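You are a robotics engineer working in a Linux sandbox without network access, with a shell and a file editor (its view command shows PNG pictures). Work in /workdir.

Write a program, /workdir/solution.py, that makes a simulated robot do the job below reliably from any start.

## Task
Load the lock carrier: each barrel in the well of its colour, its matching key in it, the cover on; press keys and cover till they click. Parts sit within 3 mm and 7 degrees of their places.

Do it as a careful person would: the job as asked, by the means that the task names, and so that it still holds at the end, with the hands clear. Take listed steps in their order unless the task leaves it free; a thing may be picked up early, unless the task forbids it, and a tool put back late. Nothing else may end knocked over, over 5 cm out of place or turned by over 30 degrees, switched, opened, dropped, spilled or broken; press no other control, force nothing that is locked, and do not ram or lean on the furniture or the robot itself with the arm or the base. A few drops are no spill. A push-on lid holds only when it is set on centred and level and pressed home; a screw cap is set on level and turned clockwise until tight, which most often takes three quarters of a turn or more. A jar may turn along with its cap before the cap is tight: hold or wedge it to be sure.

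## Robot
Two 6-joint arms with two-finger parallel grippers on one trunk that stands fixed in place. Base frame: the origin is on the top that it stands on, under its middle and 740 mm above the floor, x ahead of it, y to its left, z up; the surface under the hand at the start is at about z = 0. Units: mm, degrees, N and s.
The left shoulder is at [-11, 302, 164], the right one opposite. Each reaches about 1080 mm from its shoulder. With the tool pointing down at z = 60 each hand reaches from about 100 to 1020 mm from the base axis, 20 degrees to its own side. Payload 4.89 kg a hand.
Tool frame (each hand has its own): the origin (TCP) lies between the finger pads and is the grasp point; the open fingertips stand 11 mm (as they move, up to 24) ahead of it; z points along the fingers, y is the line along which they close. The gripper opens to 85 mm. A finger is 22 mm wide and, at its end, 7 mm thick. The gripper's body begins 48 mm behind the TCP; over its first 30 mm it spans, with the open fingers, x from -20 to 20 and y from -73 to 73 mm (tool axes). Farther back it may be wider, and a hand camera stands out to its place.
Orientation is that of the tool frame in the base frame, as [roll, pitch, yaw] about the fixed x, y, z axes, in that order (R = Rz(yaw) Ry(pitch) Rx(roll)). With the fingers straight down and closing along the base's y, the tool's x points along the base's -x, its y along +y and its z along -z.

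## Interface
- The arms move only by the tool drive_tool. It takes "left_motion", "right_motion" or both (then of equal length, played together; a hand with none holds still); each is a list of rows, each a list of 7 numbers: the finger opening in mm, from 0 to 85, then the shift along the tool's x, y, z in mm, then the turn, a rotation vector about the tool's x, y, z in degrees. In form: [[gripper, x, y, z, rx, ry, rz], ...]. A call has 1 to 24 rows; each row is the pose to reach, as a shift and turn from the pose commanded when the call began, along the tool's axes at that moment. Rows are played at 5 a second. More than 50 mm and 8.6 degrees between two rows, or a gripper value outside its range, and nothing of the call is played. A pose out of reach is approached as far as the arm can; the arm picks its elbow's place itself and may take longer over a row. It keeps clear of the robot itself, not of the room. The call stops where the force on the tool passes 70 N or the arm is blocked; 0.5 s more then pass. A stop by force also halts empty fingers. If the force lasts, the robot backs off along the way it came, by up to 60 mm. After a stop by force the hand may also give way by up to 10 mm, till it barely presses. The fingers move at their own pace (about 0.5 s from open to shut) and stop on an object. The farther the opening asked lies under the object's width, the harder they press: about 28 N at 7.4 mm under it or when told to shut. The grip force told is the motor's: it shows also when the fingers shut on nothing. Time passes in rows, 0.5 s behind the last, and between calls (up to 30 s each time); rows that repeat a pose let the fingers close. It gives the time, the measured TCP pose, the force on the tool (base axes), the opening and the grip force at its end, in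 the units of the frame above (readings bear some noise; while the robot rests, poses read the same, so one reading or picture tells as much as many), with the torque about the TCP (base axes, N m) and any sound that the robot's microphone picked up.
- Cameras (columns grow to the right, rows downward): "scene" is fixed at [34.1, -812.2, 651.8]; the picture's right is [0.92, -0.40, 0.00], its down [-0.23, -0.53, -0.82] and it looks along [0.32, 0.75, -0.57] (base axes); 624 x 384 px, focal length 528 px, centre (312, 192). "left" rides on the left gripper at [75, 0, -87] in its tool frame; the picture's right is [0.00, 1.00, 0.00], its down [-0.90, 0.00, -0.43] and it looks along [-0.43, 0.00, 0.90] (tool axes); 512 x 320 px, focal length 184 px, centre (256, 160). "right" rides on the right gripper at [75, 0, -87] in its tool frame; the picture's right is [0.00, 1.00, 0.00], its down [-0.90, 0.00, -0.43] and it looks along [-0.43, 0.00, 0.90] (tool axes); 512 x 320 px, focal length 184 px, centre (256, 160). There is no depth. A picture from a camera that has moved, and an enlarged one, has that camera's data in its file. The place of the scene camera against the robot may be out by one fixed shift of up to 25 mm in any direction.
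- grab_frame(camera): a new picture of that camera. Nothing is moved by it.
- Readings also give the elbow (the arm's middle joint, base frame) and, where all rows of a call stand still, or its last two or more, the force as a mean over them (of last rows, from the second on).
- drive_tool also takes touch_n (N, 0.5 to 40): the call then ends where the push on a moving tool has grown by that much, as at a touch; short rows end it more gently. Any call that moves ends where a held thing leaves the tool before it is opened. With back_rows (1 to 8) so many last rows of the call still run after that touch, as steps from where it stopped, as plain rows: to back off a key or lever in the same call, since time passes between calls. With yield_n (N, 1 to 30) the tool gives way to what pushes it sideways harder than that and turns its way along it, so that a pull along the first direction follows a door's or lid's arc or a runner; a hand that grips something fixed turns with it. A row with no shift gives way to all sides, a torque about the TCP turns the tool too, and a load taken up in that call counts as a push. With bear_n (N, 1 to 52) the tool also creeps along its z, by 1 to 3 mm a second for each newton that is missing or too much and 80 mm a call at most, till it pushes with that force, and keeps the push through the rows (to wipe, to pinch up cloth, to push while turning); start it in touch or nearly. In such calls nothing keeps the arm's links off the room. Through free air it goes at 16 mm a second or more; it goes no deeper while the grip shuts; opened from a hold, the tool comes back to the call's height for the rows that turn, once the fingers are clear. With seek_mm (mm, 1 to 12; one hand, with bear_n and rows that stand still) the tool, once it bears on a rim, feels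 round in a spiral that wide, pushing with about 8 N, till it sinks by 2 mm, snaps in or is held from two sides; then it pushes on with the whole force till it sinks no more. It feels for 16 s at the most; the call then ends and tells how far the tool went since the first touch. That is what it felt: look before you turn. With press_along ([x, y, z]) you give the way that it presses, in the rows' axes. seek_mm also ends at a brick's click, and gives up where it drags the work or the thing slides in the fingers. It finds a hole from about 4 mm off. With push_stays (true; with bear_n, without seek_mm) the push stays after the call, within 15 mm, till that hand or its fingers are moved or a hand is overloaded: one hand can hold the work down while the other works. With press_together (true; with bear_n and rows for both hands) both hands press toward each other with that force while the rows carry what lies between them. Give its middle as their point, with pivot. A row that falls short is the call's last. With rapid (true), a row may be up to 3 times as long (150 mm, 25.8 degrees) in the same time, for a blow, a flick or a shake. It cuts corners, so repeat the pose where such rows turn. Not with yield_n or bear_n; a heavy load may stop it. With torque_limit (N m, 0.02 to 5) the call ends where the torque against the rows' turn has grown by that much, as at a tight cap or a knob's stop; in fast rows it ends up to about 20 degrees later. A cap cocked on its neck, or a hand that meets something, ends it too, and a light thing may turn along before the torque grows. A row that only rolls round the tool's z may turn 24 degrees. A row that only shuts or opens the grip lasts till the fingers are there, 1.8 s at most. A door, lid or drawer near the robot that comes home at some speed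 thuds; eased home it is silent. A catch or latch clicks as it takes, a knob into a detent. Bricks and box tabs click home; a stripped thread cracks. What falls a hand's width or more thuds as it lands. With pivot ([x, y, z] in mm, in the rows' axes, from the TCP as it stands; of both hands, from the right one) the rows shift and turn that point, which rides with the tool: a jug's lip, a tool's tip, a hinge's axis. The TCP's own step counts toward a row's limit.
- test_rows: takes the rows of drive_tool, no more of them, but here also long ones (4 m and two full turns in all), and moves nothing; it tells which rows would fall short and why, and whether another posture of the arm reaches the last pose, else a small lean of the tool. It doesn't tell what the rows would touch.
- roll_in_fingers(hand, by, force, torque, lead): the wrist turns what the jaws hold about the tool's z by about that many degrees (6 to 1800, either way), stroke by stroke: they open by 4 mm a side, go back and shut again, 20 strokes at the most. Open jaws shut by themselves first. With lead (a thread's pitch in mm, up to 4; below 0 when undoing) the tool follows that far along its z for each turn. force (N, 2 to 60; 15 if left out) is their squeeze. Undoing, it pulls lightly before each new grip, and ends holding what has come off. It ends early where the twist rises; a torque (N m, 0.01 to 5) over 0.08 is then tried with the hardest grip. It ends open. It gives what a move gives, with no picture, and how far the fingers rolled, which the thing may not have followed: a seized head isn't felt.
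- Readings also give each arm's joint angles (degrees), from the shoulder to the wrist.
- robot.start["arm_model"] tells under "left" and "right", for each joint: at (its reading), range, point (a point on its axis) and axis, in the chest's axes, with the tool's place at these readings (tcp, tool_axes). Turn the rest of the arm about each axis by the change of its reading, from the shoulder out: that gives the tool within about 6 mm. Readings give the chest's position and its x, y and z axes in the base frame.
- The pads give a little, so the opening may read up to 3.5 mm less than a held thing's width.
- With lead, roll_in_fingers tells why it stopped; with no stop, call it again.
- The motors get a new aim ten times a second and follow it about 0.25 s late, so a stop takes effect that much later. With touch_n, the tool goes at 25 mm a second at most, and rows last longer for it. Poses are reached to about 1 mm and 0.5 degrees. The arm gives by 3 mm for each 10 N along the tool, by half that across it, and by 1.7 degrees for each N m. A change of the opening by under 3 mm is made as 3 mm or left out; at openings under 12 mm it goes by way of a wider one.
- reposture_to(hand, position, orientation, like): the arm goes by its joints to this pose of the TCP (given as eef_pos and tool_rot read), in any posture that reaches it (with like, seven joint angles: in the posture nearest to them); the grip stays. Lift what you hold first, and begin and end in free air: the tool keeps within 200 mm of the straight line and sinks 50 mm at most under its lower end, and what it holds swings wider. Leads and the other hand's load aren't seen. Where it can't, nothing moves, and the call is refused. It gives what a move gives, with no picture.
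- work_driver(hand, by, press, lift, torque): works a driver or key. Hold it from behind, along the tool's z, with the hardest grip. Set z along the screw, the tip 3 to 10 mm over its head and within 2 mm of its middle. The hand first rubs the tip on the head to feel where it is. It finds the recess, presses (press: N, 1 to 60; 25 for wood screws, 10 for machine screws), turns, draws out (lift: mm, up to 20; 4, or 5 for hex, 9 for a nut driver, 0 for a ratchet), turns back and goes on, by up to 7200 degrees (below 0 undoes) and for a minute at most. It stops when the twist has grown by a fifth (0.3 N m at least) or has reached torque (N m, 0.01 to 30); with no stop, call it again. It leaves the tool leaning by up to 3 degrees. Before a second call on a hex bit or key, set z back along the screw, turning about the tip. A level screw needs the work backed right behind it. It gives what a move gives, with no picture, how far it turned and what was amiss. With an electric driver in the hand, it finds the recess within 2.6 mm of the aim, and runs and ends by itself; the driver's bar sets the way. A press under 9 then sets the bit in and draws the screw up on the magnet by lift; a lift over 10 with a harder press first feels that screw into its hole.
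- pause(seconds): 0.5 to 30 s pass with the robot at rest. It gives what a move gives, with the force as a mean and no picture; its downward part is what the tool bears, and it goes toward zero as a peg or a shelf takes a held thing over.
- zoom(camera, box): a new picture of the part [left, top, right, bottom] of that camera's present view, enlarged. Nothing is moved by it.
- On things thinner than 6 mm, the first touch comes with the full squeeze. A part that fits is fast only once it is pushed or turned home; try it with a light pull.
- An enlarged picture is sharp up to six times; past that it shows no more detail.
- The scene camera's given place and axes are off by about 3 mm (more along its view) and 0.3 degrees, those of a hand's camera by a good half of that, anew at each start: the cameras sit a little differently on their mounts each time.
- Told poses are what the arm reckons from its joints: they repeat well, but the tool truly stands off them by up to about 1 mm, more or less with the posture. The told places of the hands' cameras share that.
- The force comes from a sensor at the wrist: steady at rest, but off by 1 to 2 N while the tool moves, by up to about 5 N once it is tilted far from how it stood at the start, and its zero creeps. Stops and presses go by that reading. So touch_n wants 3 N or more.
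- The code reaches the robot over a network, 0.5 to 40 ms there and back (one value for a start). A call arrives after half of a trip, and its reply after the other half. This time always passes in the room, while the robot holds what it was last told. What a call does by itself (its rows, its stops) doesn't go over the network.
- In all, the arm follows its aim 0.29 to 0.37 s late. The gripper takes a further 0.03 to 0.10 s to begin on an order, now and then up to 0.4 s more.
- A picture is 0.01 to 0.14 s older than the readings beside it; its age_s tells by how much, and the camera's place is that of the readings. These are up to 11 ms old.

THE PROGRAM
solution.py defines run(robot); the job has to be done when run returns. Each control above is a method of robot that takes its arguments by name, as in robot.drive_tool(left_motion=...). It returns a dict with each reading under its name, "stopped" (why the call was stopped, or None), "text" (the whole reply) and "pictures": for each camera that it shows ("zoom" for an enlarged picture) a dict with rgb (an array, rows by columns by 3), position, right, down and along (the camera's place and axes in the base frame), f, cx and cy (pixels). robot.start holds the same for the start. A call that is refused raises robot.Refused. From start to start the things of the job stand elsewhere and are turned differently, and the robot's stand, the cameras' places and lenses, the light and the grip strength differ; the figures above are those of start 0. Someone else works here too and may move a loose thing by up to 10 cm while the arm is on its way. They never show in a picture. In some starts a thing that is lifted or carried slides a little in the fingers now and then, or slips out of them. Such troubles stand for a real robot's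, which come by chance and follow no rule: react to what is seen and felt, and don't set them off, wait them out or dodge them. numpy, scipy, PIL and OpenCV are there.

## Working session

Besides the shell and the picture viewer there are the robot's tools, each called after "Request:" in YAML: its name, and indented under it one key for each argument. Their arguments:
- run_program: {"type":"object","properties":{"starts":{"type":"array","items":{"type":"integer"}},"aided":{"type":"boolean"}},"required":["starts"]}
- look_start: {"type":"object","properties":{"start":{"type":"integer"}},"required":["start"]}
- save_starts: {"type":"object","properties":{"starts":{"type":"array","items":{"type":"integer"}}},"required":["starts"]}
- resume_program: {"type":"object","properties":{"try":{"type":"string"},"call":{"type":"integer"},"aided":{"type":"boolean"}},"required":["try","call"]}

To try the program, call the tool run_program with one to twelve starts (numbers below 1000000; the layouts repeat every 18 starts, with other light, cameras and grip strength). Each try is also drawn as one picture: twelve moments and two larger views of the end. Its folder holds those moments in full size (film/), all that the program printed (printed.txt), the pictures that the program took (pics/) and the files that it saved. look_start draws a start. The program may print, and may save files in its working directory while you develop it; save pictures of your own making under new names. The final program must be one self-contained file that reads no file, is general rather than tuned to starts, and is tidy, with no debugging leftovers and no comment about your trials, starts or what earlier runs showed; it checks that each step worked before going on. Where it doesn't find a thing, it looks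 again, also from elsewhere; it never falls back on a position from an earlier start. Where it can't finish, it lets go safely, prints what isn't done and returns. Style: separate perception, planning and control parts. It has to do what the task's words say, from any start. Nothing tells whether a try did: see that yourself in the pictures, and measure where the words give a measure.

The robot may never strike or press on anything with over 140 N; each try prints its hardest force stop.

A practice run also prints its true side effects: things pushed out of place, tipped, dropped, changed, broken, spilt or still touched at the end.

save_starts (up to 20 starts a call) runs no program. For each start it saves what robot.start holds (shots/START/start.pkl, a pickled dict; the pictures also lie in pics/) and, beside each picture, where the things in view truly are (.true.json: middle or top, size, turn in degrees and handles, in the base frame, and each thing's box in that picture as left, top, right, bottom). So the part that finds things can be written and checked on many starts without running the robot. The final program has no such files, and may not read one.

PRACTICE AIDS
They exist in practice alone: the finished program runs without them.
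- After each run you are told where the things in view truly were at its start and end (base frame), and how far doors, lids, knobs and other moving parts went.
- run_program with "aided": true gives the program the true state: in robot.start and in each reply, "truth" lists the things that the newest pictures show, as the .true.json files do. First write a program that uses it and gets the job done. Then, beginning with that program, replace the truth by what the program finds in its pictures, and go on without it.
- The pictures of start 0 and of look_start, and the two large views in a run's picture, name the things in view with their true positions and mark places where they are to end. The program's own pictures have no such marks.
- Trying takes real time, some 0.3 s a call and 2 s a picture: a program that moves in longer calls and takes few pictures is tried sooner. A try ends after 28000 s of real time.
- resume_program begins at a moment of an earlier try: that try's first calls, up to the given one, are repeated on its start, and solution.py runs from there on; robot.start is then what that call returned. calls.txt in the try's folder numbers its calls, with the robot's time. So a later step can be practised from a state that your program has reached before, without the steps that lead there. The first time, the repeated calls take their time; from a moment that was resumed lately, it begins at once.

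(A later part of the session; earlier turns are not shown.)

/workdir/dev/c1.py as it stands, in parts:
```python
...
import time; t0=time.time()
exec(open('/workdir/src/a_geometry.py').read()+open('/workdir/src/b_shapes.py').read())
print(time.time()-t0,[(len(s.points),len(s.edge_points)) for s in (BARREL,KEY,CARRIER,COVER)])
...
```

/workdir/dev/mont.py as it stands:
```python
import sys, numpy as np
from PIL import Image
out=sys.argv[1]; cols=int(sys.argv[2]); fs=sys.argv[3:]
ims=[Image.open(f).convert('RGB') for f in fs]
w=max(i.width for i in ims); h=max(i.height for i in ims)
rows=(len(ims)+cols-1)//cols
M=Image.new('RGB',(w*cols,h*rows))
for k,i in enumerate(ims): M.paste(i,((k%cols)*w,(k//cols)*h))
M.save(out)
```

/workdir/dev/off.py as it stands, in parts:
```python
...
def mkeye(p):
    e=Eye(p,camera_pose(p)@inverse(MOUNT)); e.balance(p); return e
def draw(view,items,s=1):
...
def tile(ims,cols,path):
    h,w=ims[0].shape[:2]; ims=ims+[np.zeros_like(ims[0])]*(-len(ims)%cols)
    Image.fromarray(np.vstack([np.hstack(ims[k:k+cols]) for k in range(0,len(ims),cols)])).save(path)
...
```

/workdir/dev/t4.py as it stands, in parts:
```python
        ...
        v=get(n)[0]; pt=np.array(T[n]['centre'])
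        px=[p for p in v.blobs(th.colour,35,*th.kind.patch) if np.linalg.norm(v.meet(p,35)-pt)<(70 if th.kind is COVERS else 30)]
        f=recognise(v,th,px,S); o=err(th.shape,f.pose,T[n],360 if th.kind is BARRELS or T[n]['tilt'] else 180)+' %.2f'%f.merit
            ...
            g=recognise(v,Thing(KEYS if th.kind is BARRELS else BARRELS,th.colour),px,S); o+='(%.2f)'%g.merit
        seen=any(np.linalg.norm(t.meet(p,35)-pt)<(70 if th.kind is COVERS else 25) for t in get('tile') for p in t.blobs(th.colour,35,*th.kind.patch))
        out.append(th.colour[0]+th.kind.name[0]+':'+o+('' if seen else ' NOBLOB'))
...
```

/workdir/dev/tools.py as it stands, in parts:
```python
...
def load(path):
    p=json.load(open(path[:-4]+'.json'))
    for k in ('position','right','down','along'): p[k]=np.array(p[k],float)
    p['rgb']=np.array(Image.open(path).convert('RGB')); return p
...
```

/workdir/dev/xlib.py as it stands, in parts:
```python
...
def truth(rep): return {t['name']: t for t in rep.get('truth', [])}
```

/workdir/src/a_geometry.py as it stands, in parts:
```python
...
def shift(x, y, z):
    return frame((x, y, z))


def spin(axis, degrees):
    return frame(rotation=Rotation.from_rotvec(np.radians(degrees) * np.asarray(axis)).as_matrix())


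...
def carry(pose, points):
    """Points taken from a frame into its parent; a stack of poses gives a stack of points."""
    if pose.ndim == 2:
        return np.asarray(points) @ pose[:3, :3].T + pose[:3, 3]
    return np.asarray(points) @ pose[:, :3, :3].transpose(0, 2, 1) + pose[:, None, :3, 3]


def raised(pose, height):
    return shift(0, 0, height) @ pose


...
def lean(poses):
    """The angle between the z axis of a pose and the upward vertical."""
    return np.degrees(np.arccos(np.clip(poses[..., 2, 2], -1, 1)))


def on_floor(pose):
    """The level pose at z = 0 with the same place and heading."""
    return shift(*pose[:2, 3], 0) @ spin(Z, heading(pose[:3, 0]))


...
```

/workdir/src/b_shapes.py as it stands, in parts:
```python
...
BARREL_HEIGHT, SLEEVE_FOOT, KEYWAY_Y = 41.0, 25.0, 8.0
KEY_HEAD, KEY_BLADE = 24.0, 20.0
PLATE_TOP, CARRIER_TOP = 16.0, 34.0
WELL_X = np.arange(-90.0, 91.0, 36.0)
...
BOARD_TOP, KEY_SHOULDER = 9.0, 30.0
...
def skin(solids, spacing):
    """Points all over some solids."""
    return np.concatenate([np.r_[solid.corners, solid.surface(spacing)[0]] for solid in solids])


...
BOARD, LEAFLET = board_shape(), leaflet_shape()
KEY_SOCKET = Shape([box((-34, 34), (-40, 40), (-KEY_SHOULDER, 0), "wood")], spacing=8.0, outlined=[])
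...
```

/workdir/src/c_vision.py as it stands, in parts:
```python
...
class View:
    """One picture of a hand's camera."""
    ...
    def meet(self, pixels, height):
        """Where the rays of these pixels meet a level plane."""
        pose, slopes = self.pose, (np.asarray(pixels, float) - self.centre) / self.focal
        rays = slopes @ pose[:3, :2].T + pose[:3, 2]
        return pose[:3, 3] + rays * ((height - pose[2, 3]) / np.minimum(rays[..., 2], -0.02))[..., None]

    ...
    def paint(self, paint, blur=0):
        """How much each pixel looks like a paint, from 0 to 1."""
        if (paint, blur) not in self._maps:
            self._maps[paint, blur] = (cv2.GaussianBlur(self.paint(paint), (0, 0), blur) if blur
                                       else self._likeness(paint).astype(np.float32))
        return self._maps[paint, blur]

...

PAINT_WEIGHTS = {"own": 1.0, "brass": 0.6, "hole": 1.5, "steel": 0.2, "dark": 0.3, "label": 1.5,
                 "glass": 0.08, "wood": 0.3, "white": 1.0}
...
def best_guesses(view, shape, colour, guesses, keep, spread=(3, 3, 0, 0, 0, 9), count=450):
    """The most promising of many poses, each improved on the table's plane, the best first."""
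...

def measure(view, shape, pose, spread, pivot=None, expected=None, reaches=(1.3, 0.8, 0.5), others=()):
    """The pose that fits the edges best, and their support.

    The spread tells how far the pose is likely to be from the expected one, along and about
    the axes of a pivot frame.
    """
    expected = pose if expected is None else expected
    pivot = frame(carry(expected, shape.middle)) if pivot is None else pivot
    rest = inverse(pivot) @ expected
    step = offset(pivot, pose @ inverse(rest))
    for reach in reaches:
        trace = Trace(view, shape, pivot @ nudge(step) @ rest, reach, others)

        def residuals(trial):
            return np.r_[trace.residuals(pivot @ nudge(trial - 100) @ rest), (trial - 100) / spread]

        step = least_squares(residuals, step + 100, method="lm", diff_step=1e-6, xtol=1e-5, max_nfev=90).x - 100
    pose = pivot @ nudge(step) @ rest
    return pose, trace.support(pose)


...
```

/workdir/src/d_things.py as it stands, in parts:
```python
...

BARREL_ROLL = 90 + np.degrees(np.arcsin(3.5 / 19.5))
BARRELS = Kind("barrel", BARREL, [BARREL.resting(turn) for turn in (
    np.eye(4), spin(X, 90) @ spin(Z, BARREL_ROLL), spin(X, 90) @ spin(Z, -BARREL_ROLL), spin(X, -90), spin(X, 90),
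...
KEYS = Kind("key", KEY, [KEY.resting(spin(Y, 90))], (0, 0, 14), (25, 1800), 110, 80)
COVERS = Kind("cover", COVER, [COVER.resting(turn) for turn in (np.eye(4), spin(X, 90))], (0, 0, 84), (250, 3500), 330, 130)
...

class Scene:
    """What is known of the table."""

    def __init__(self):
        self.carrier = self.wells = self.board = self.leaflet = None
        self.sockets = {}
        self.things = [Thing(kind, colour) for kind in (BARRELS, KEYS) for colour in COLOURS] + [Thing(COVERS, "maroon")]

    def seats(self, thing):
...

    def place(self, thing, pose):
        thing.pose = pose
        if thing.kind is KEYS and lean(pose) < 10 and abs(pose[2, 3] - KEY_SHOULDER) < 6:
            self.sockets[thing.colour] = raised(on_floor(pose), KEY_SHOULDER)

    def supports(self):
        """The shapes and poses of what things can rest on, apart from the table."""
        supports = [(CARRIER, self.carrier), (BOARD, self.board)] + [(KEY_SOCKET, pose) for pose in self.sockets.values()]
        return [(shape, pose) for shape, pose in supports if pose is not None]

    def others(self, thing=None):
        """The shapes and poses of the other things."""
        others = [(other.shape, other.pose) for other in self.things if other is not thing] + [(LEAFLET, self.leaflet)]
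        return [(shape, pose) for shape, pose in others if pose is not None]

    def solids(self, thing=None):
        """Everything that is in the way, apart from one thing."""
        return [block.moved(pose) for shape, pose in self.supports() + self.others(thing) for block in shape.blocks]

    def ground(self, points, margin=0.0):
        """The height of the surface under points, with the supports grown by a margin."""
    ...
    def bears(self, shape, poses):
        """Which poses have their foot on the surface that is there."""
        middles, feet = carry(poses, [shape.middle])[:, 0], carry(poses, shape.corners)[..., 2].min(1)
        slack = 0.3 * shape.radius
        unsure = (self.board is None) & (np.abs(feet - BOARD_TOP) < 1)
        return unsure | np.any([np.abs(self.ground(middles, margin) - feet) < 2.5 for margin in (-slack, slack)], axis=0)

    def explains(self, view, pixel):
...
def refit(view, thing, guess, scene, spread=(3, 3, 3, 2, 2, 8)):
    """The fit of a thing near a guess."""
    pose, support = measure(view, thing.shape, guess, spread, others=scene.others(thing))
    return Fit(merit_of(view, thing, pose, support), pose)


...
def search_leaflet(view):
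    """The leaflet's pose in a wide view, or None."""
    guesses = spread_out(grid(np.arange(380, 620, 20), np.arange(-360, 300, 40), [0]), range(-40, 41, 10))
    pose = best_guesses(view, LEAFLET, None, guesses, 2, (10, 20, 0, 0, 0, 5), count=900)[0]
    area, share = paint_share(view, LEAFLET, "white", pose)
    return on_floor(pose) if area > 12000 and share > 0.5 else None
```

```bash
cd /workdir; python - <<'E'
import re
p='src/d_things.py'; s=open(p).read()
s=s.replace("BARREL_ROLL = 90 + np.degrees(np.arcsin(3.5 / 19.5))\n","")
s=s.replace('''    def place(self, thing, pose):
        thing.pose = pose
        if thing.kind is KEYS and lean(pose) < 10 and abs(pose[2, 3] - KEY_SHOULDER) < 6:
            self.sockets[thing.colour] = raised(on_floor(pose), KEY_SHOULDER)
''','''    def place(self, thing, pose):
        thing.pose = pose
        if in_socket(thing, pose):
            self.sockets[thing.colour] = raised(on_floor(pose), KEY_SHOULDER)
''')
s=s.replace('''    def solids(self, thing=None):''','''    def screens(self, thing, pose):
        """The shapes and poses of what can hide a thing at a pose."""
        socket = [(KEY_SOCKET, raised(on_floor(pose), KEY_SHOULDER))] if in_socket(thing, pose) else []
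        return self.others(thing) + [(shape, raised(place, -2.0)) for shape, place in self.supports() + socket]

    def solids(self, thing=None):''')
s=s.replace('''        middles, feet = carry(poses, [shape.middle])[:, 0], carry(poses, shape.corners)[..., 2].min(1)
        slack = 0.3 * shape.radius
        unsure = (self.board is None) & (np.abs(feet - BOARD_TOP) < 1)
        return unsure | np.any([np.abs(self.ground(middles, margin) - feet) < 2.5 for margin in (-slack, slack)], axis=0)
''','''        points, feet = carry(poses, shape.skin[::5]), carry(poses, shape.corners)[..., 2].min(1)
        unsure = (self.board is None) & (np.abs(feet - BOARD_TOP) < 1)
        return unsure | np.any([np.abs(self.ground(points, margin).max(1) - feet) < 2.5 for margin in (-14, -4, 4)], axis=0)
''')
s=s.replace('''class Scene:''','''def in_socket(thing, pose):
    """Whether a pose is that of a key which stands in the keys' block."""
    return thing.kind is KEYS and lean(pose) < 15 and abs(pose[2, 3] - KEY_SHOULDER) < 6


class Scene:''')
s=s.replace('''    pose, support = measure(view, thing.shape, guess, spread, others=scene.others(thing))
''','''    pose, support = measure(view, thing.shape, guess, spread, others=scene.screens(thing, guess))
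''')
s=s.replace('''    pose = best_guesses(view, LEAFLET, None, guesses, 2, (10, 20, 0, 0, 0, 5), count=900)[0]
''','''    pose = best_guesses(view, LEAFLET, None, guesses, 2, (10, 20, 0, 0, 0, 5), count=900)[0]
    pose = measure(view, LEAFLET, pose, (30, 30, 0.5, 0.1, 0.1, 12), reaches=(30, 20, 10, 5))[0]
''')
open(p,'w').write(s)
p='src/b_shapes.py'; s=open(p).read()
s=s.replace("KEY_HEAD, KEY_BLADE = 24.0, 20.0\n","BARREL_ROLL = np.degrees(np.arccos(3.5 / 19.5))\nKEY_HEAD, KEY_BLADE = 24.0, 20.0\n")
open(p,'w').write(s)
p='src/c_vision.py'; s=open(p).read()
s=s.replace('"steel": 0.2','"steel": 0.1').replace("reaches=(1.3, 0.8, 0.5)","reaches=(2.2, 1.3, 0.8, 0.5)")
open(p,'w').write(s)
p='dev/t4.py'; s=open(p).read()
s=s.replace("(70 if th.kind is COVERS else 30)","(70 if th.kind is COVERS else 40)").replace("(70 if th.kind is COVERS else 25)","(70 if th.kind is COVERS else 40)")
s=s.replace("np.linalg.norm(v.meet(p,35)-pt)","np.linalg.norm((v.meet(p,35)-pt)[:2])").replace("np.linalg.norm(t.meet(p,35)-pt)","np.linalg.norm((t.meet(p,35)-pt)[:2])")
open(p,'w').write(s)
E
export OMP_NUM_THREADS=1; (python dev/t4.py 0 4 > /tmp/a.txt 2>&1 &  python dev/t4.py 4 8 > /tmp/b.txt 2>&1; wait); cat /tmp/a.txt /tmp/b.txt
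```

```text
36 car 3,0/0/0 True [-1.3, -0.7, 3.7, -0.0, -0.2, -0.0] 0.11 1,0/0/0 [-0.3, -0.7, 1.8, 0.0, -0.0, -0.0] 0.12 1,0/0/0 5.0
   board ['2,-0/-0/0', '1,-0/-0/0'] leaflet [[22.0, 42.0, -13.0], [29.0, 9.0, -11.0], [19.0, 4.0, -9.0]] 2.3
    mc:0,0/-0/-0 0.78 wk:1,-0/-0/1 0.60(0.18) pk:2,-0/-2/1 0.47(0.17) yk:1,-0/-0/0 0.71(0.22) gk:2,-0/2/1 0.50(0.17) bk:1,-0/-0/1 0.50(0.19) rk:1,-0/-0/1 0.61(0.17) wb:1,-0/-1/0 0.80(0.30) pb:2,-0/1/3 0.74(0.31) yb:1,-0/-0/0 0.63(0.26) gb:1,-0/-0/0 0.76(0.30) bb:1,-0/0/0 0.78(0.30) rb:1,-0/-0/0 0.72(0.34) 21.3
38 car 1,-0/0/0 True [0.5, -0.9, 1.1, 0.0, 0.1, 0.0] 0.15 1,0/0/0 [-0.3, 1.2, -1.3, -0.0, 0.0, 0.0] 0.14 1,-0/0/0 4.3
   board ['1,-0/0/0', '7,-0/-4/0'] leaflet [[29.0, 47.0, -11.0], [30.0, 9.0, -11.0], [4.0, 1.0, -1.0]] 2.1
    mc:1,-1/1/0 0.62 wk:1,-0/0/1 0.39(0.14) pk:1,-0/3/0 0.46(0.22) yk:1,-0/-0/1 0.60(0.20) gk:1,-0/4/0 0.40(0.16) bk:1,-0/12/0 0.28(0.21) rk:1,-0/0/1 0.50(0.16) wb:1,-0/-1/0 0.82(0.34) pb:1,-0/0/0 0.76(0.34) yb:2,0/0/-0 0.39(0.29) gb:1,-0/-0/0 0.71(0.37) bb:1,-0/-0/0 0.72(0.29) rb:1,-0/-1/0 0.80(0.36) 20.9
41 car 2,0/-0/0 True [-0.7, 0.7, 2.3, -0.1, -0.1, -0.0] 0.13 1,0/-0/0 [-0.4, -0.0, -3.2, 0.1, -0.1, -0.0] 0.10 1,-0/-0/0 4.1
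   board ['2,-0/0/0', '2,-1/0/0'] leaflet [[2.0, 4.0, -0.0], [27.0, 10.0, -9.0], [1.0, -5.0, -0.0]] 2.0
    mc:1,0/0/-0 0.65 wk:1,-0/2/1 0.52(0.19) pk:2,-0/-2/0 0.42(0.16) yk:1,-0/1/0 0.52(0.21) gk:1,-0/2/1 0.44(0.21) bk:1,-0/0/1 0.45(0.18) rk:1,-0/0/1 0.51(0.16) wb:1,-0/1/0 0.77(0.31) pb:1,-0/0/0 0.63(0.29) yb:1,-0/0/0 0.56(0.21) gb:1,-0/-0/0 0.68(0.30) bb:1,-1/0/-0 0.72(0.23) rb:1,-0/-0/0 0.77(0.30) 20.5
43 car 1,0/-0/0 True [0.4, 0.6, -3.1, -0.1, -0.0, -0.0] 0.11 2,-0/-0/0 [0.0, 0.5, 0.4, -0.0, -0.0, -0.0] 0.09 1,0/-0/0 4.0
   board ['1,-0/0/0', '5,-0/-2/0'] leaflet [[30.0, 19.0, -9.0], [2.0, -21.0, -1.0], [70.0, 7.0, -20.0]] 2.1
    mc:2,0/1/-0 0.65 wk:0,-0/-1/1 0.44(0.16) pk:1,-0/-0/1 0.56(0.22) yk:1,-0/-4/0 0.52(0.14) gk:2,-0/7/0 0.40(0.16) bk:1,-0/-0/1 0.52(0.25) rk:1,-0/-3/0 0.50(0.21) wb:1,-0/0/0 0.69(0.36) pb:2,-0/-0/0 0.80(0.33) yb:1,-1/0/0 0.65(0.24) gb:1,-1/0/0 0.79(0.30) bb:1,-0/0/0 0.70(0.31) rb:2,-0/0/0 0.72(0.36) 20.5
47 car 4,0/0/0 True [-1.5, -1.3, -1.0, 0.1, -0.1, -0.0] 0.16 1,-0/0/0 [-1.1, -0.8, -0.5, -0.0, -0.1, -0.0] 0.13 0,-0/0/0 4.8
   board ['17,-0/-1/0', '1,-1/-1/0'] leaflet [[-10.0, 3.0, -4.0], [21.0, -4.0, -6.0], [4.0, -1.0, -1.0]] 2.2
    mc:0,-0/-0/0 0.52 wk:1,-0/-0/0 0.64(0.20) pk:1,-0/-2/1 0.50(0.17) yk:1,-0/-0/1 0.68(0.16) gk:1,-0/2/1 0.49(0.15) bk:1,-0/-0/0 0.56(0.24) rk:1,-0/1/1 0.61(0.20) wb:0,-0/-0/0 0.76(0.33) pb:0,-0/-0/0 0.69(0.29) yb:0,-0/0/0 0.67(0.23) gb:1,-0/-0/0 0.63(0.25) bb:0,-0/-0/0 0.71(0.39) rb:1,-0/-1/0 0.69(0.31) 21.7
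50 car 3,-0/0/0 True [-1.3, -0.3, 0.8, -0.1, -0.1, -0.0] 0.17 1,0/0/0 [0.9, 0.8, 2.1, -0.1, -0.0, -0.0] 0.12 1,0/0/0 4.3
   board ['1,-0/-0/0', '1,-0/-0/0'] leaflet [[50.0, -75.0, -12.0], [3.0, 2.0, -1.0], [2.0, -5.0, 0.0]] 2.1
    mc:0,-0/0/0 0.71 wk:1,-0/1/1 0.33(0.13) pk:1,-0/0/0 0.46(0.17) yk:1,-0/-4/0 0.61(0.20) gk:1,-0/4/0 0.40(0.15) bk:3,-0/10/0 0.32(0.18) rk:1,-0/-1/1 0.52(0.22) wb:1,-0/0/0 0.80(0.36) pb:2,-1/0/0 0.64(0.32) yb:1,-0/-1/0 0.65(0.24) gb:0,-0/0/0 0.74(0.31) bb:1,-0/0/-0 0.66(0.36) rb:1,-1/0/0 0.71(0.21) 21.0
52 car 2,-0/1/0 True [0.3, -1.0, 1.0, 0.1, 0.0, -0.0] 0.08 0,0/1/0 [0.5, 0.9, -1.6, 0.0, -0.0, -0.0] 0.12 0,-0/1/0 4.7
   board ['1,-0/0/0', '0,-0/0/0'] leaflet [[7.0, -7.0, -0.0], [5.0, -37.0, 1.0], [2.0, -41.0, 1.0]] 2.0
    mc:2,-0/1/0 0.64 wk:1,0/9/0 0.37(0.19) pk:1,-0/2/1 0.47(0.21) yk:1,-0/-1/1 0.55(0.21) gk:0,-0/3/0 0.39(0.17) bk:0,-0/-1/1 0.54(0.25) rk:0,-0/0/1 0.59(0.24) wb:1,-0/-0/0 0.75(0.34) pb:1,-0/0/0 0.70(0.27) yb:1,-0/0/2 0.66(0.31) gb:1,-1/-0/0 0.79(0.22) bb:1,-0/0/-0 0.75(0.23) rb:1,-0/-0/0 0.83(0.33) 20.6
53 car 2,0/0/0 True [-0.4, -1.7, -0.4, 0.1, -0.0, -0.0] 0.13 0,0/0/0 [-0.3, -0.0, 0.0, -0.0, -0.0, -0.0] 0.09 0,0/0/0 4.0
   board ['1,-1/-0/0', '0,-0/-0/0'] leaflet [[27.0, 19.0, -9.0], [2.0, -40.0, -0.0], [2.0, -50.0, -0.0]] 2.1
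    mc:1,0/-0/0 0.73 wk:1,-0/20/1 0.31(0.15) pk:1,-0/-0/1 0.56(0.16) yk:1,-0/-3/0 0.58(0.18) gk:1,-0/7/0 0.37(0.15) bk:1,-0/0/1 0.52(0.24) rk:1,-0/-2/0 0.53(0.22) wb:0,-0/0/0 0.76(0.42) pb:0,-0/0/0 0.74(0.35) yb:0,0/0/0 0.61(0.22) gb:0,-0/-0/0 0.72(0.44) bb:0,-0/-1/0 0.78(0.41) rb:0,-0/0/0 0.77(0.30) 20.6
```

```bash
cd /workdir; cat > dev/t5.py <<'E'
exec(open('/workdir/dev/off.py').read())
ims=[]
for run in sorted(glob.glob('/workdir/runs/01[23]_*'))[:6:2]:
    J=json.load(open(run+'/truth.json')); T=J['T']; fs=[f for f in sorted(glob.glob(run+'/pics/*.png')) if '/000_' not in f]
    ps=[(s,load(f)) for (s,tag),f in zip(J['log'],fs) if tag=='wide']
    tl=T['lock carrier leaflet']; P=shift(*tl['centre'][:2],0)@spin(Z,tl['yaw']+90)@shift(-96.5,0,0)
    s,p=ps[0]; e=mkeye(p); v=View(e,p,85)
    ims.append(draw(v,[(LEAFLET,P)]))
    for k in ('white','table'): ims.append(np.dstack([(v.paint(k)*v.free*255).astype('u1')]*3))
tile(ims,3,'/workdir/pics/m3.png')
E
python dev/t5.py
```

```text
(no output)
```

View /workdir/pics/m3.png

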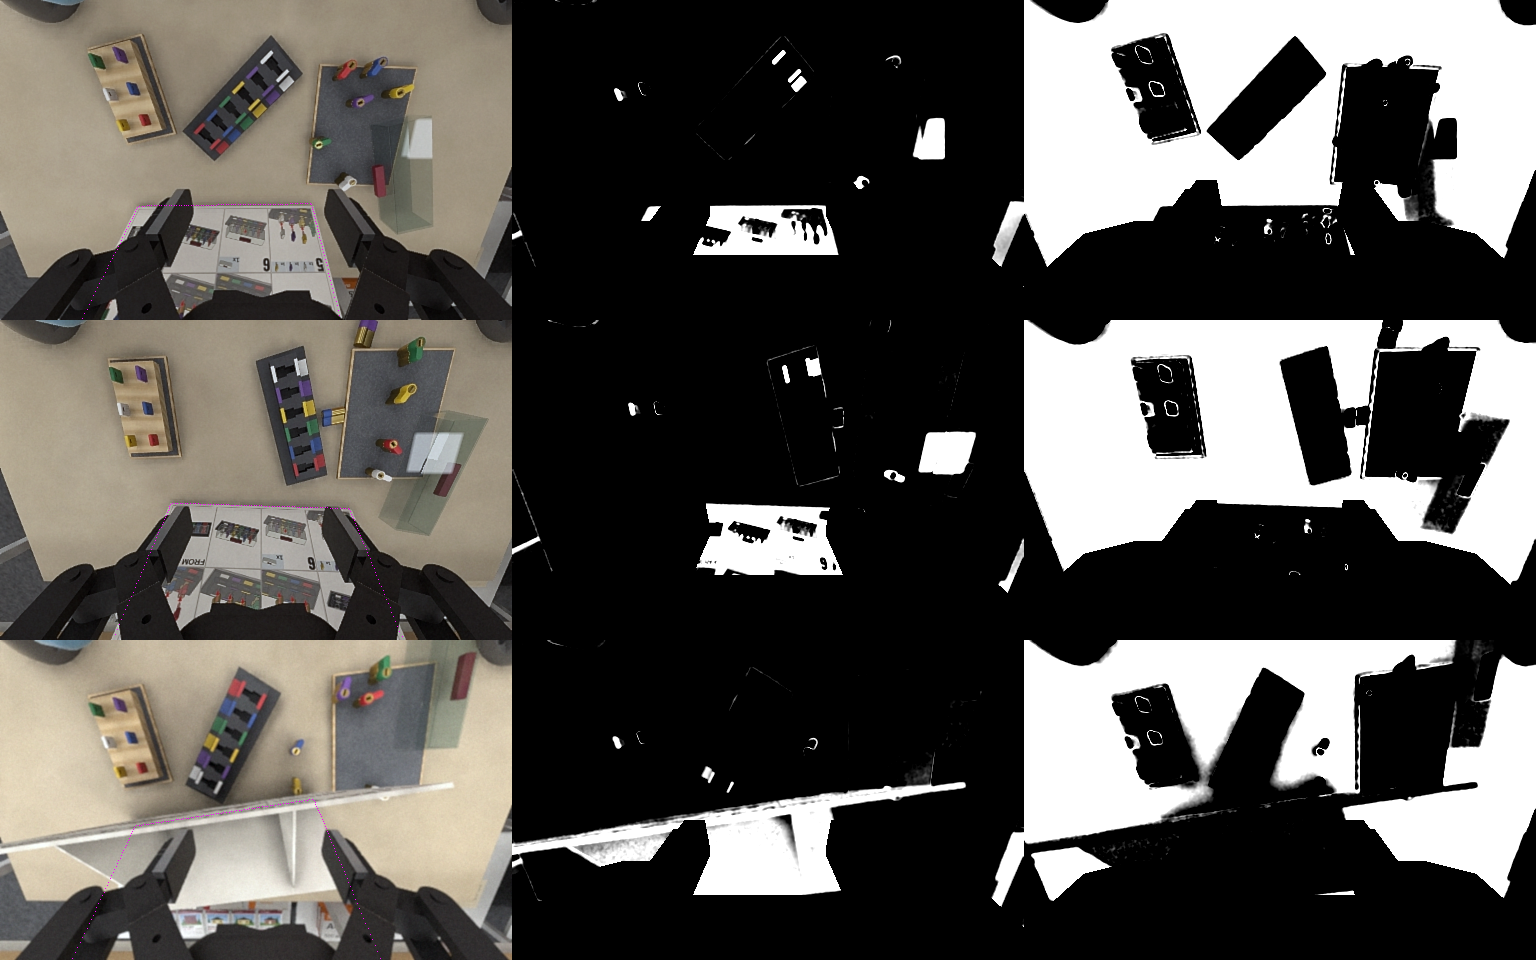

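View /workdir/runs/013_start47/film.png

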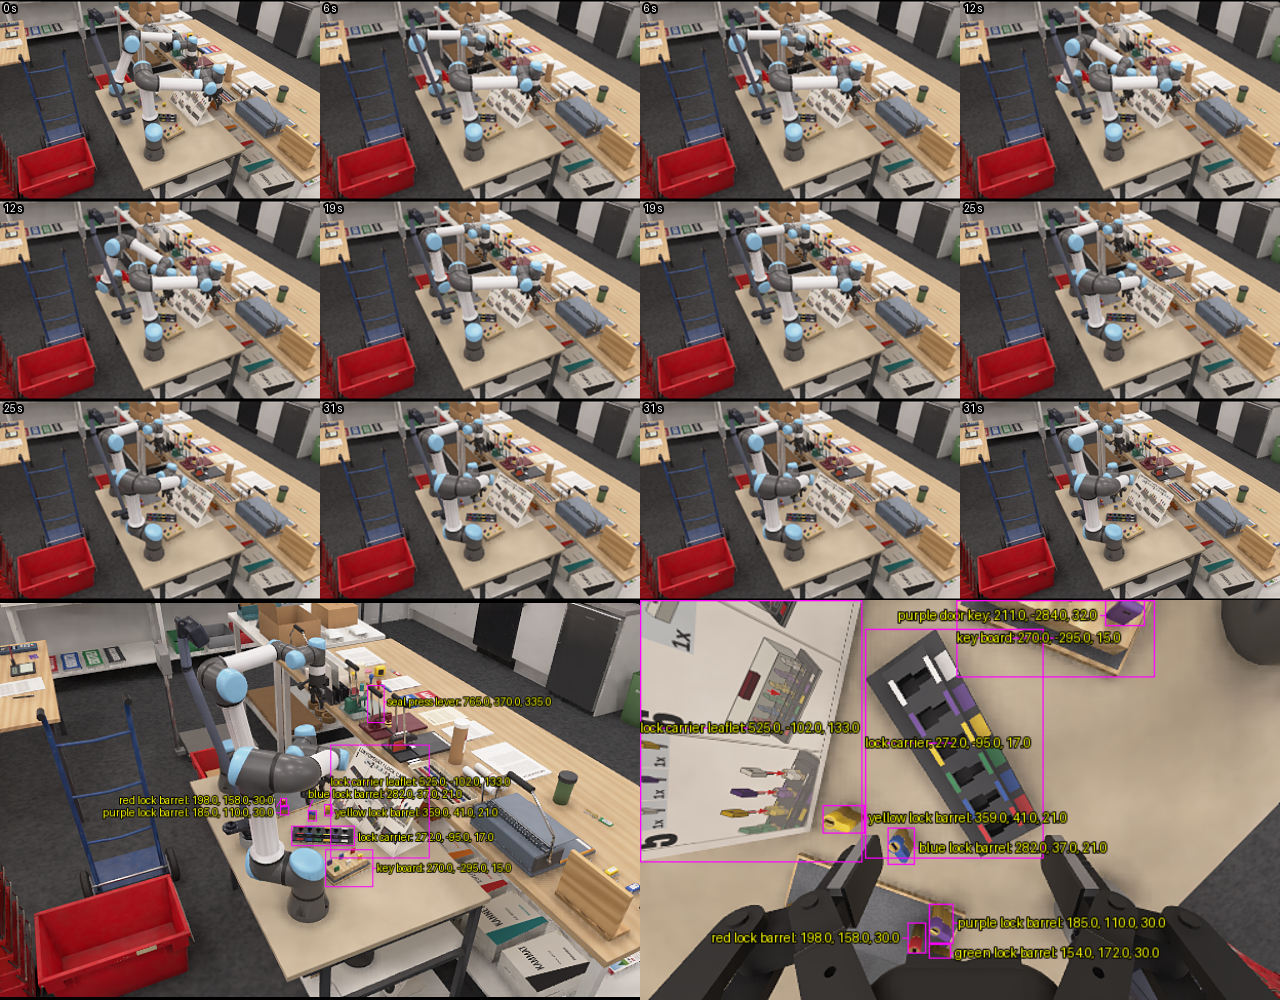

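```bash
cd /workdir; head -12 runs/013_start47/calls.txt | cut -c1-250; cat runs/013_start47/printed.txt | head; grep -E "^==|leaflet" survey.txt | cut -c1-110
```

```text
1 0.1 s test_rows
2 1.4 s drive_tool
3 1.4 s test_rows
4 3.9 s drive_tool
5 4.0 s grab_frame
6 4.0 s zoom
7 4.1 s zoom
8 4.1 s zoom
9 4.2 s test_rows
10 6.3 s drive_tool
11 6.3 s grab_frame
12 6.3 s zoom
== 0 L [474.5, 16.6, 291.2] R [494.5, -464.9, 297.7] cam [  34.1 -812.2  651.8] [ 0.3244  0.753  -0.5725] 527.
    lock carrier leaflet [606.0, -113.0, 133.0] [420.0, 193.0, 265.0] -89.0 0 [0.0, 265.0] 
== 1 L [561.2, -1.6, 312.1] R [532.2, -516.4, 246.4] cam [-96.9  23.4 816.6] [ 0.3612  0.1338 -0.9229] 287.7 (
== 2 L [559.7, -34.1, 303.6] R [486.7, -507.2, 305.0] cam [-400.8 1124.5 1018.8] [ 0.3923 -0.7596 -0.5188] 527
    lock carrier leaflet [587.0, -93.0, 133.0] [420.0, 193.0, 265.0] -95.0 0 [0.0, 265.0] 
== 3 L [474.4, -15.4, 265.1] R [475.9, -632.6, 344.1] cam [  27.3 -966.3  694.5] [ 0.3405  0.7671 -0.5437] 527
    lock carrier leaflet [591.0, -87.0, 133.0] [420.0, 193.0, 265.0] -87.0 0 [0.0, 265.0] 
== 4 L [473.8, -30.0, 261.8] R [557.0, -506.6, 319.3] cam [-289.1 -979.7  979.9] [ 0.4547  0.6154 -0.6438] 527
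    lock carrier leaflet [600.0, -137.0, 133.0] [420.0, 193.0, 265.0] -94.0 0 [0.0, 265.0] 
== 5 L [518.5, 214.6, 284.8] R [552.5, -283.1, 351.5] cam [  32.3 -687.   694.2] [ 0.3027  0.6552 -0.6922] 527
    lock carrier leaflet [557.0, -33.0, 133.0] [420.0, 193.0, 265.0] -92.0 0 [0.0, 265.0] 
== 6 L [560.7, 17.9, 258.2] R [472.3, -580.3, 304.4] cam [ -437.9 -1872.3  1289.8] [ 0.3567  0.7812 -0.5124] 5
    lock carrier leaflet [613.0, -68.0, 133.0] [420.0, 193.0, 265.0] -90.0 0 [0.0, 265.0] 
== 7 L [385.4, -47.7, 323.8] R [483.6, -493.6, 322.5] cam [  67.1 -842.7  662.8] [ 0.3053  0.7574 -0.5772] 527
    lock carrier leaflet [588.0, -170.0, 133.0] [420.0, 193.0, 265.0] -91.0 0 [0.0, 265.0] 
== 8 L [613.6, 259.8, 321.7] R [544.8, -242.6, 283.0] cam [  60.8 -638.2  635.6] [ 0.2852  0.6906 -0.6646] 527
== 9 L [387.7, -28.5, 356.2] R [537.8, -549.2, 273.3] cam [ -26.6   88.3 1055.8] [ 0.3387 -0.2473 -0.9078] 389
    lock carrier leaflet [583.0, -152.0, 133.0] [420.0, 193.0, 265.0] -90.0 0 [0.0, 265.0] 
== 10 L [385.7, -43.9, 350.5] R [296.3, -770.1, 354.5] cam [ 49.8 684.4 436.7] [ 0.2758 -0.8895 -0.3644] 527.5
    lock carrier leaflet [588.0, -63.0, 133.0] [420.0, 193.0, 265.0] -90.0 0 [0.0, 265.0] 
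== 11 L [558.1, 51.1, 337.1] R [479.9, -380.1, 323.2] cam [ 109.1 -715.9  718.9] [ 0.1959  0.6461 -0.7377] 527
== 12 L [559.6, -38.8, 327.1] R [439.2, -609.3, 271.1] cam [-82.1 -12.1 825.7] [ 0.4912 -0.0762 -0.8677] 254.0
    lock carrier leaflet [579.0, -93.0, 133.0] [420.0, 193.0, 265.0] -89.0 0 [0.0, 265.0] 
== 13 L [387.7, -27.1, 342.7] R [453.8, -408.1, 292.9] cam [129.1 621.7 660.4] [ 0.1663 -0.7537 -0.6358] 417.8
    lock carrier leaflet [590.0, -209.0, 133.0] [420.0, 193.0, 265.0] -95.0 0 [0.0, 265.0] 
== 14 L [385.1, -51.0, 337.0] R [323.8, -759.2, 319.9] cam [-79.8  -1.6 826.9] [ 0.5105 -0.0099 -0.8598] 232.7
    lock carrier leaflet [584.0, 14.0, 133.0] [420.0, 193.0, 265.0] -90.0 0 [0.0, 265.0] 
== 15 L [660.0, 244.6, 277.2] R [639.1, -312.4, 294.7] cam [-93.1  21.7 818.7] [ 0.3937  0.1283 -0.9102] 281.9
== 16 L [384.8, -52.8, 322.7] R [424.7, -510.7, 281.2] cam [  54.7 -249.1 1036. ] [ 0.247   0.1928 -0.9496] 52
    lock carrier leaflet [576.0, -196.0, 133.0] [420.0, 193.0, 265.0] -90.0 0 [0.0, 265.0] 
== 17 L [474.4, -18.1, 250.4] R [323.9, -769.6, 305.1] cam [  37.6   29.1 1077.5] [ 0.2704 -0.2327 -0.9342] 36
    lock carrier leaflet [561.0, -214.0, 133.0] [420.0, 193.0, 265.0] -100.0 0 [0.0, 265.0] 
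```

```bash
cd /workdir; ls runs/013_start47/film; python - <<'E'
import json
T=json.load(open('runs/013_start47/truth.json'))['T']; print(T['lock carrier leaflet'])
for n in ('000_left','005_left','011_left','012_left'):
    try: print(n,json.load(open('runs/013_start47/pics/%s.json'%n))['position'])
    except Exception as e: print(e)
E
python dev/mont.py pics/m2.png 2 runs/013_start47/pics/000_left.png runs/013_start47/pics/000_right.png runs/013_start47/pics/000_scene.png runs/013_start47/pics/005_left.png runs/013_start47/pics/011_left.png; cat shots/11/pics/*scene*.true.json | head -c 1500
```

```text
00_0s.png
01_6s.png
02_6s.png
03_12s.png
04_12s.png
05_19s.png
06_19s.png
07_25s.png
08_25s.png
09_31s.png
10_31s.png
11_31s.png
{'name': 'lock carrier leaflet', 'centre': [525.0, -102.0, 133.0], 'size': [420.0, 193.0, 265.0], 'yaw': -81.0, 'tilt': 0, 'foot_top_z': [0.0, 265.0]}
000_left [565.1, 96.5, 356.7]
005_left [285.8, -40.1, 399.2]
[Errno 2] No such file or directory: 'runs/013_start47/pics/011_left.json'
012_left [286.7, 169.9, 399.7]
{"time_s": 0.0, "things": [{"name": "lock carrier", "centre": [272.0, -95.0, 17.0], "size": [250.0, 90.0, 34.0], "yaw": -29.0, "tilt": 0, "foot_top_z": [0.0, 34.0], "box": [237, 168, 377, 230]}, {"name": "red lock barrel", "centre": [198.0, 158.0, 30.0], "size": [17.0, 33.0, 41.0], "yaw": -159.0, "tilt": 0, "foot_top_z": [9.0, 50.0], "box": [231, 100, 244, 123]}, {"name": "blue lock barrel", "centre": [282.0, 37.0, 21.0], "size": [17.0, 33.0, 41.0], "yaw": -118.0, "tilt": 0, "foot_top_z": [0.0, 41.0], "box": [283, 135, 300, 156]}, {"name": "green lock barrel", "centre": [154.0, 172.0, 30.0], "size": [17.0, 33.0, 41.0], "yaw": -81.0, "tilt": 0, "foot_top_z": [9.0, 50.0], "box": [206, 101, 224, 123]}, {"name": "yellow lock barrel",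 "centre": [363.0, 42.0, 21.0], "size": [17.0, 33.0, 41.0], "yaw": -85.0, "tilt": 0, "foot_top_z": [0.0, 41.0], "box": [322, 124, 338, 146]}, {"name": "purple lock barrel", "centre": [185.0, 110.0, 30.0], "size": [17.0, 33.0, 41.0], "yaw": -98.0, "tilt": 0, "foot_top_z": [9.0, 50.0], "box": [226, 117, 245, 138]}, {"name": "white lock barrel", "centre": [369.0, 206.0, 30.0], "size": [17.0, 33.0, 41.0], "yaw": -38.0, "tilt": 0, "foot_top_z": [9.0, 50.0], "box": [305, 80, 314, 97]}, {"name": "red door key", "centre": [321.0, -263.0, 32.0], "size": [7.0, 22.0, 44.0], "yaw": -79.0, "tilt": 0, "foot_top_z": [10.0, 54.0], "box": [357, 245, 371, 260]}, {"name": "blue door key", "centre": [266.0, -273.0, 32.0], "size": [7.0, 22.0, 44.0], "yaw": -79.0, "tilt": Traceback (most recent call last):
  File "/workdir/dev/mont.py", line 4, in <module>
    ims=[Image.open(f).convert('RGB') for f in fs]
         ~~~~~~~~~~^^^
    fp = builtins.open(filename, "rb")
FileNotFoundError: [Errno 2] No such file or directory: 'runs/013_start47/pics/011_left.png'
```

View /workdir/pics/m2.png

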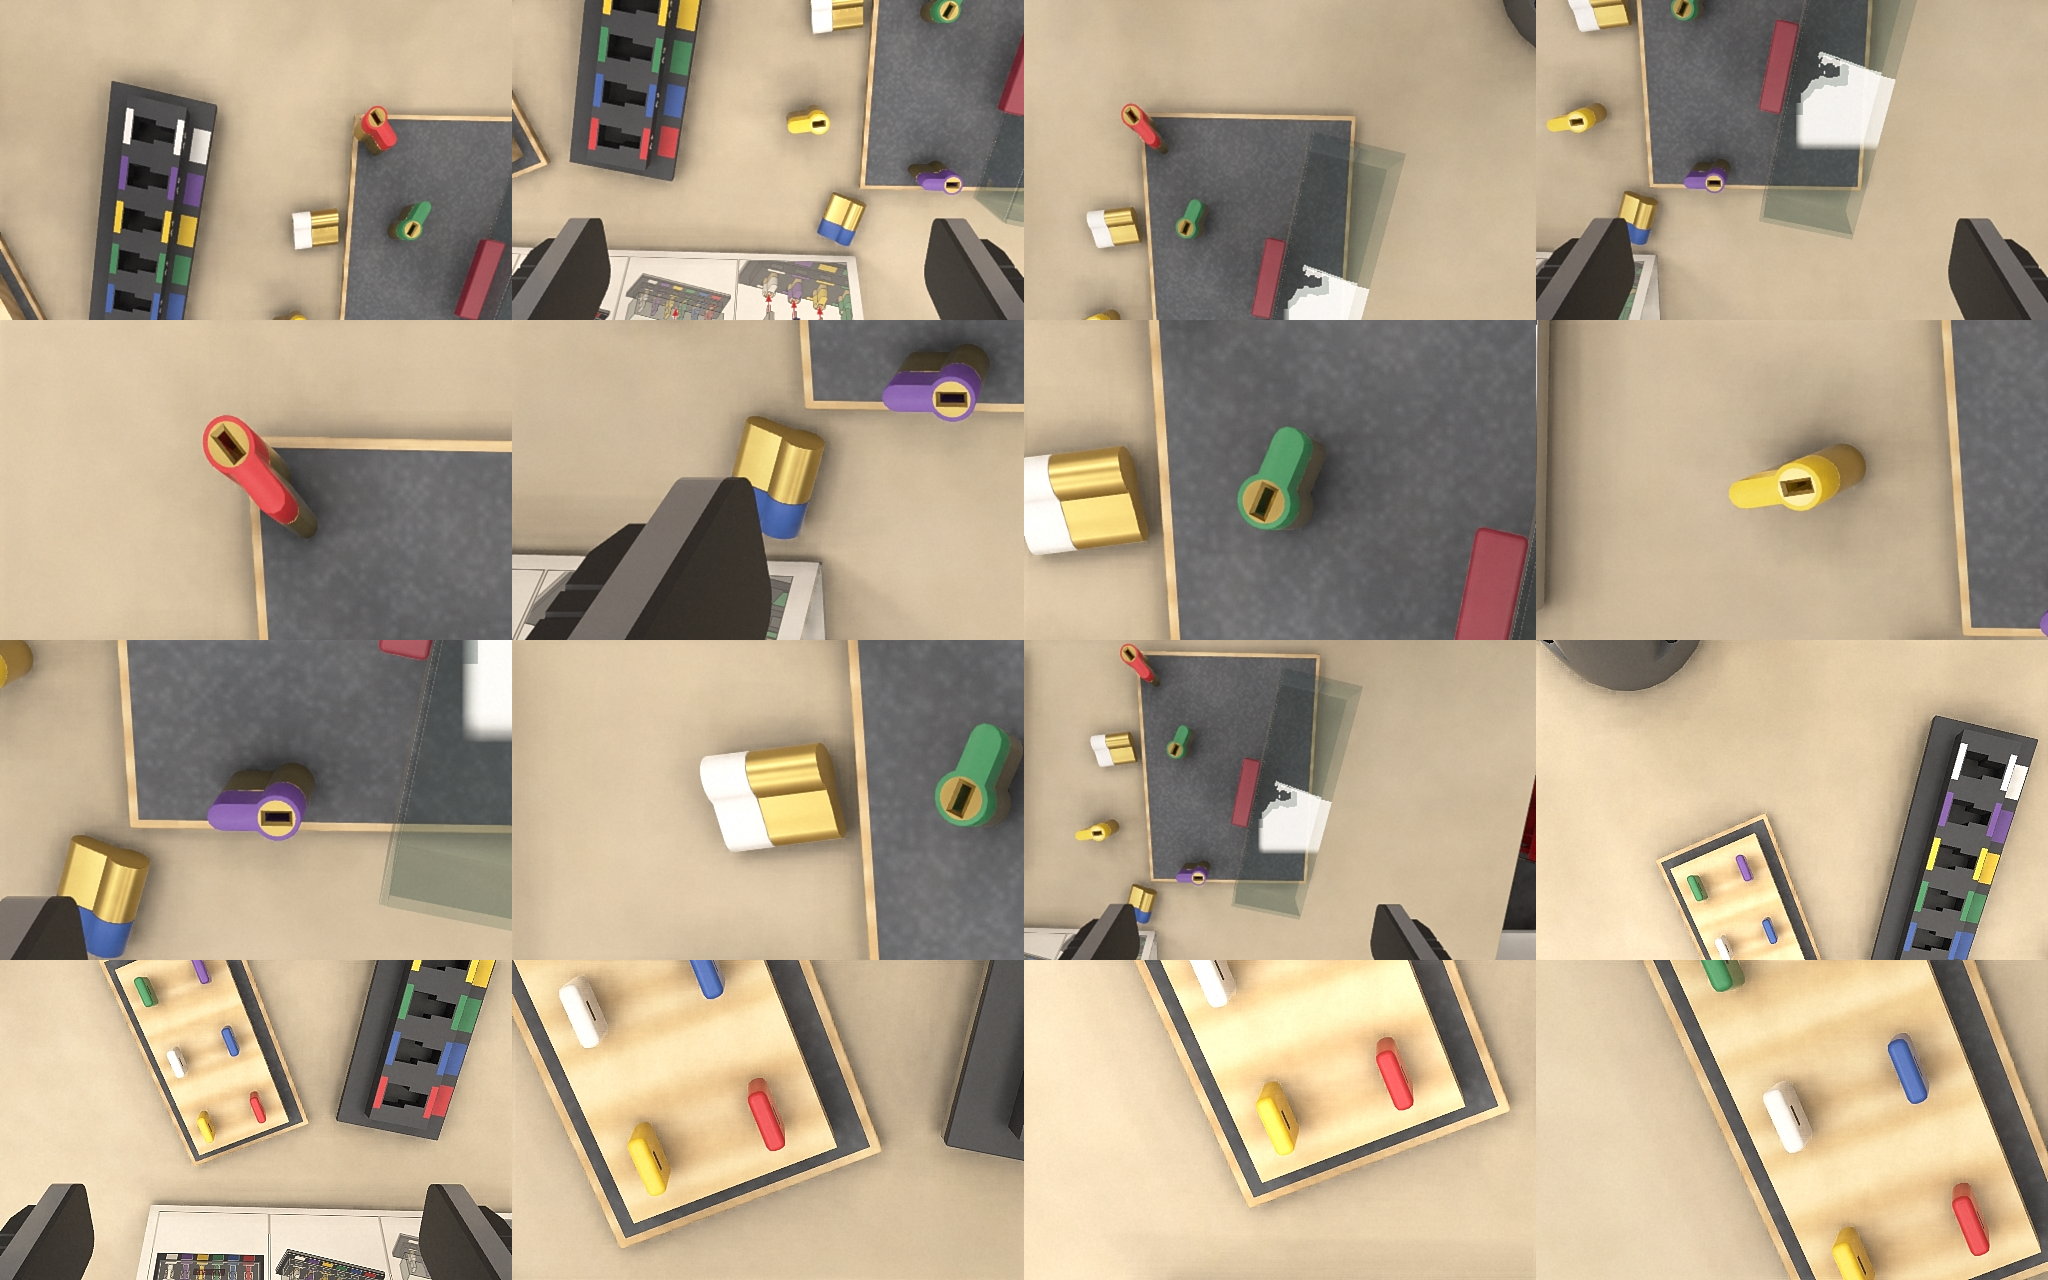

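```bash
cd /workdir; python dev/mont.py pics/m4.png 2 runs/013_start47/pics/000_left.png runs/013_start47/pics/005_left.png runs/013_start47/pics/012_left.png runs/013_start47/pics/000_right.png; for r in runs/0*; do python -c "
import json,sys
print('$r',[json.load(open('$r/pics/000_%s.json'%s))['position'] for s in ('left','right')])" 2>/dev/null; done
```

```text
runs/002_start1 [[485.8, -1.3, 399.7], [456.6, -516.2, 333.2]]
runs/003_start0 [[399.5, 16.1, 378.8], [419.7, -465.4, 384.4]]
runs/004_start0 [[399.5, 16.1, 378.8], [419.7, -465.4, 384.4]]
runs/005_start0 [[399.5, 16.1, 378.8], [419.7, -465.4, 384.4]]
runs/006_start20 [[484.4, -36.4, 410.3], [333.8, -443.1, 433.2]]
runs/006_start22 [[485.1, 35.9, 430.3], [406.1, -538.7, 365.6]]
runs/006_start25 [[399.9, -11.9, 381.4], [342.3, -585.0, 387.1]]
runs/006_start28 [[394.5, -74.9, 353.0], [240.0, -787.7, 383.1]]
runs/007_start19 [[485.2, 2.6, 419.6], [442.6, -445.2, 426.7]]
runs/007_start32 [[485.4, -8.5, 402.1], [242.2, -754.6, 338.0]]
runs/007_start33 [[523.3, 257.4, 412.6], [533.7, -367.9, 384.4]]
runs/007_start35 [[486.3, -5.3, 397.3], [304.0, -480.4, 368.1]]
runs/008_start0 [[399.5, 16.1, 378.8], [419.7, -465.4, 384.4]]
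runs/009_start2 [[485.1, -34.6, 391.0], [411.8, -507.1, 392.1]]
runs/010_start0 [[399.5, 16.1, 378.8], [419.7, -465.4, 384.4]]
runs/011_start36 [[483.0, 46.5, 335.5], [519.9, -543.0, 380.1]]
runs/011_start37 [[485.5, 22.9, 406.7], [456.1, -407.3, 398.1]]
runs/012_start36 [[483.0, 46.5, 335.5], [519.9, -543.0, 380.1]]
runs/013_start38 [[392.2, -85.7, 356.0], [207.5, -760.5, 399.0]]
runs/013_start41 [[465.3, 149.8, 334.7], [506.4, -295.4, 433.4]]
runs/013_start43 [[396.8, -50.1, 357.9], [396.2, -498.3, 393.3]]
runs/013_start47 [[565.1, 96.5, 356.7], [447.0, -417.6, 379.5]]
runs/013_start50 [[526.4, -21.1, 369.1], [259.8, -769.4, 372.1]]
runs/013_start52 [[399.1, -28.9, 368.2], [248.1, -760.1, 334.4]]
runs/013_start53 [[485.6, -21.5, 408.1], [388.1, -456.0, 353.8]]
```

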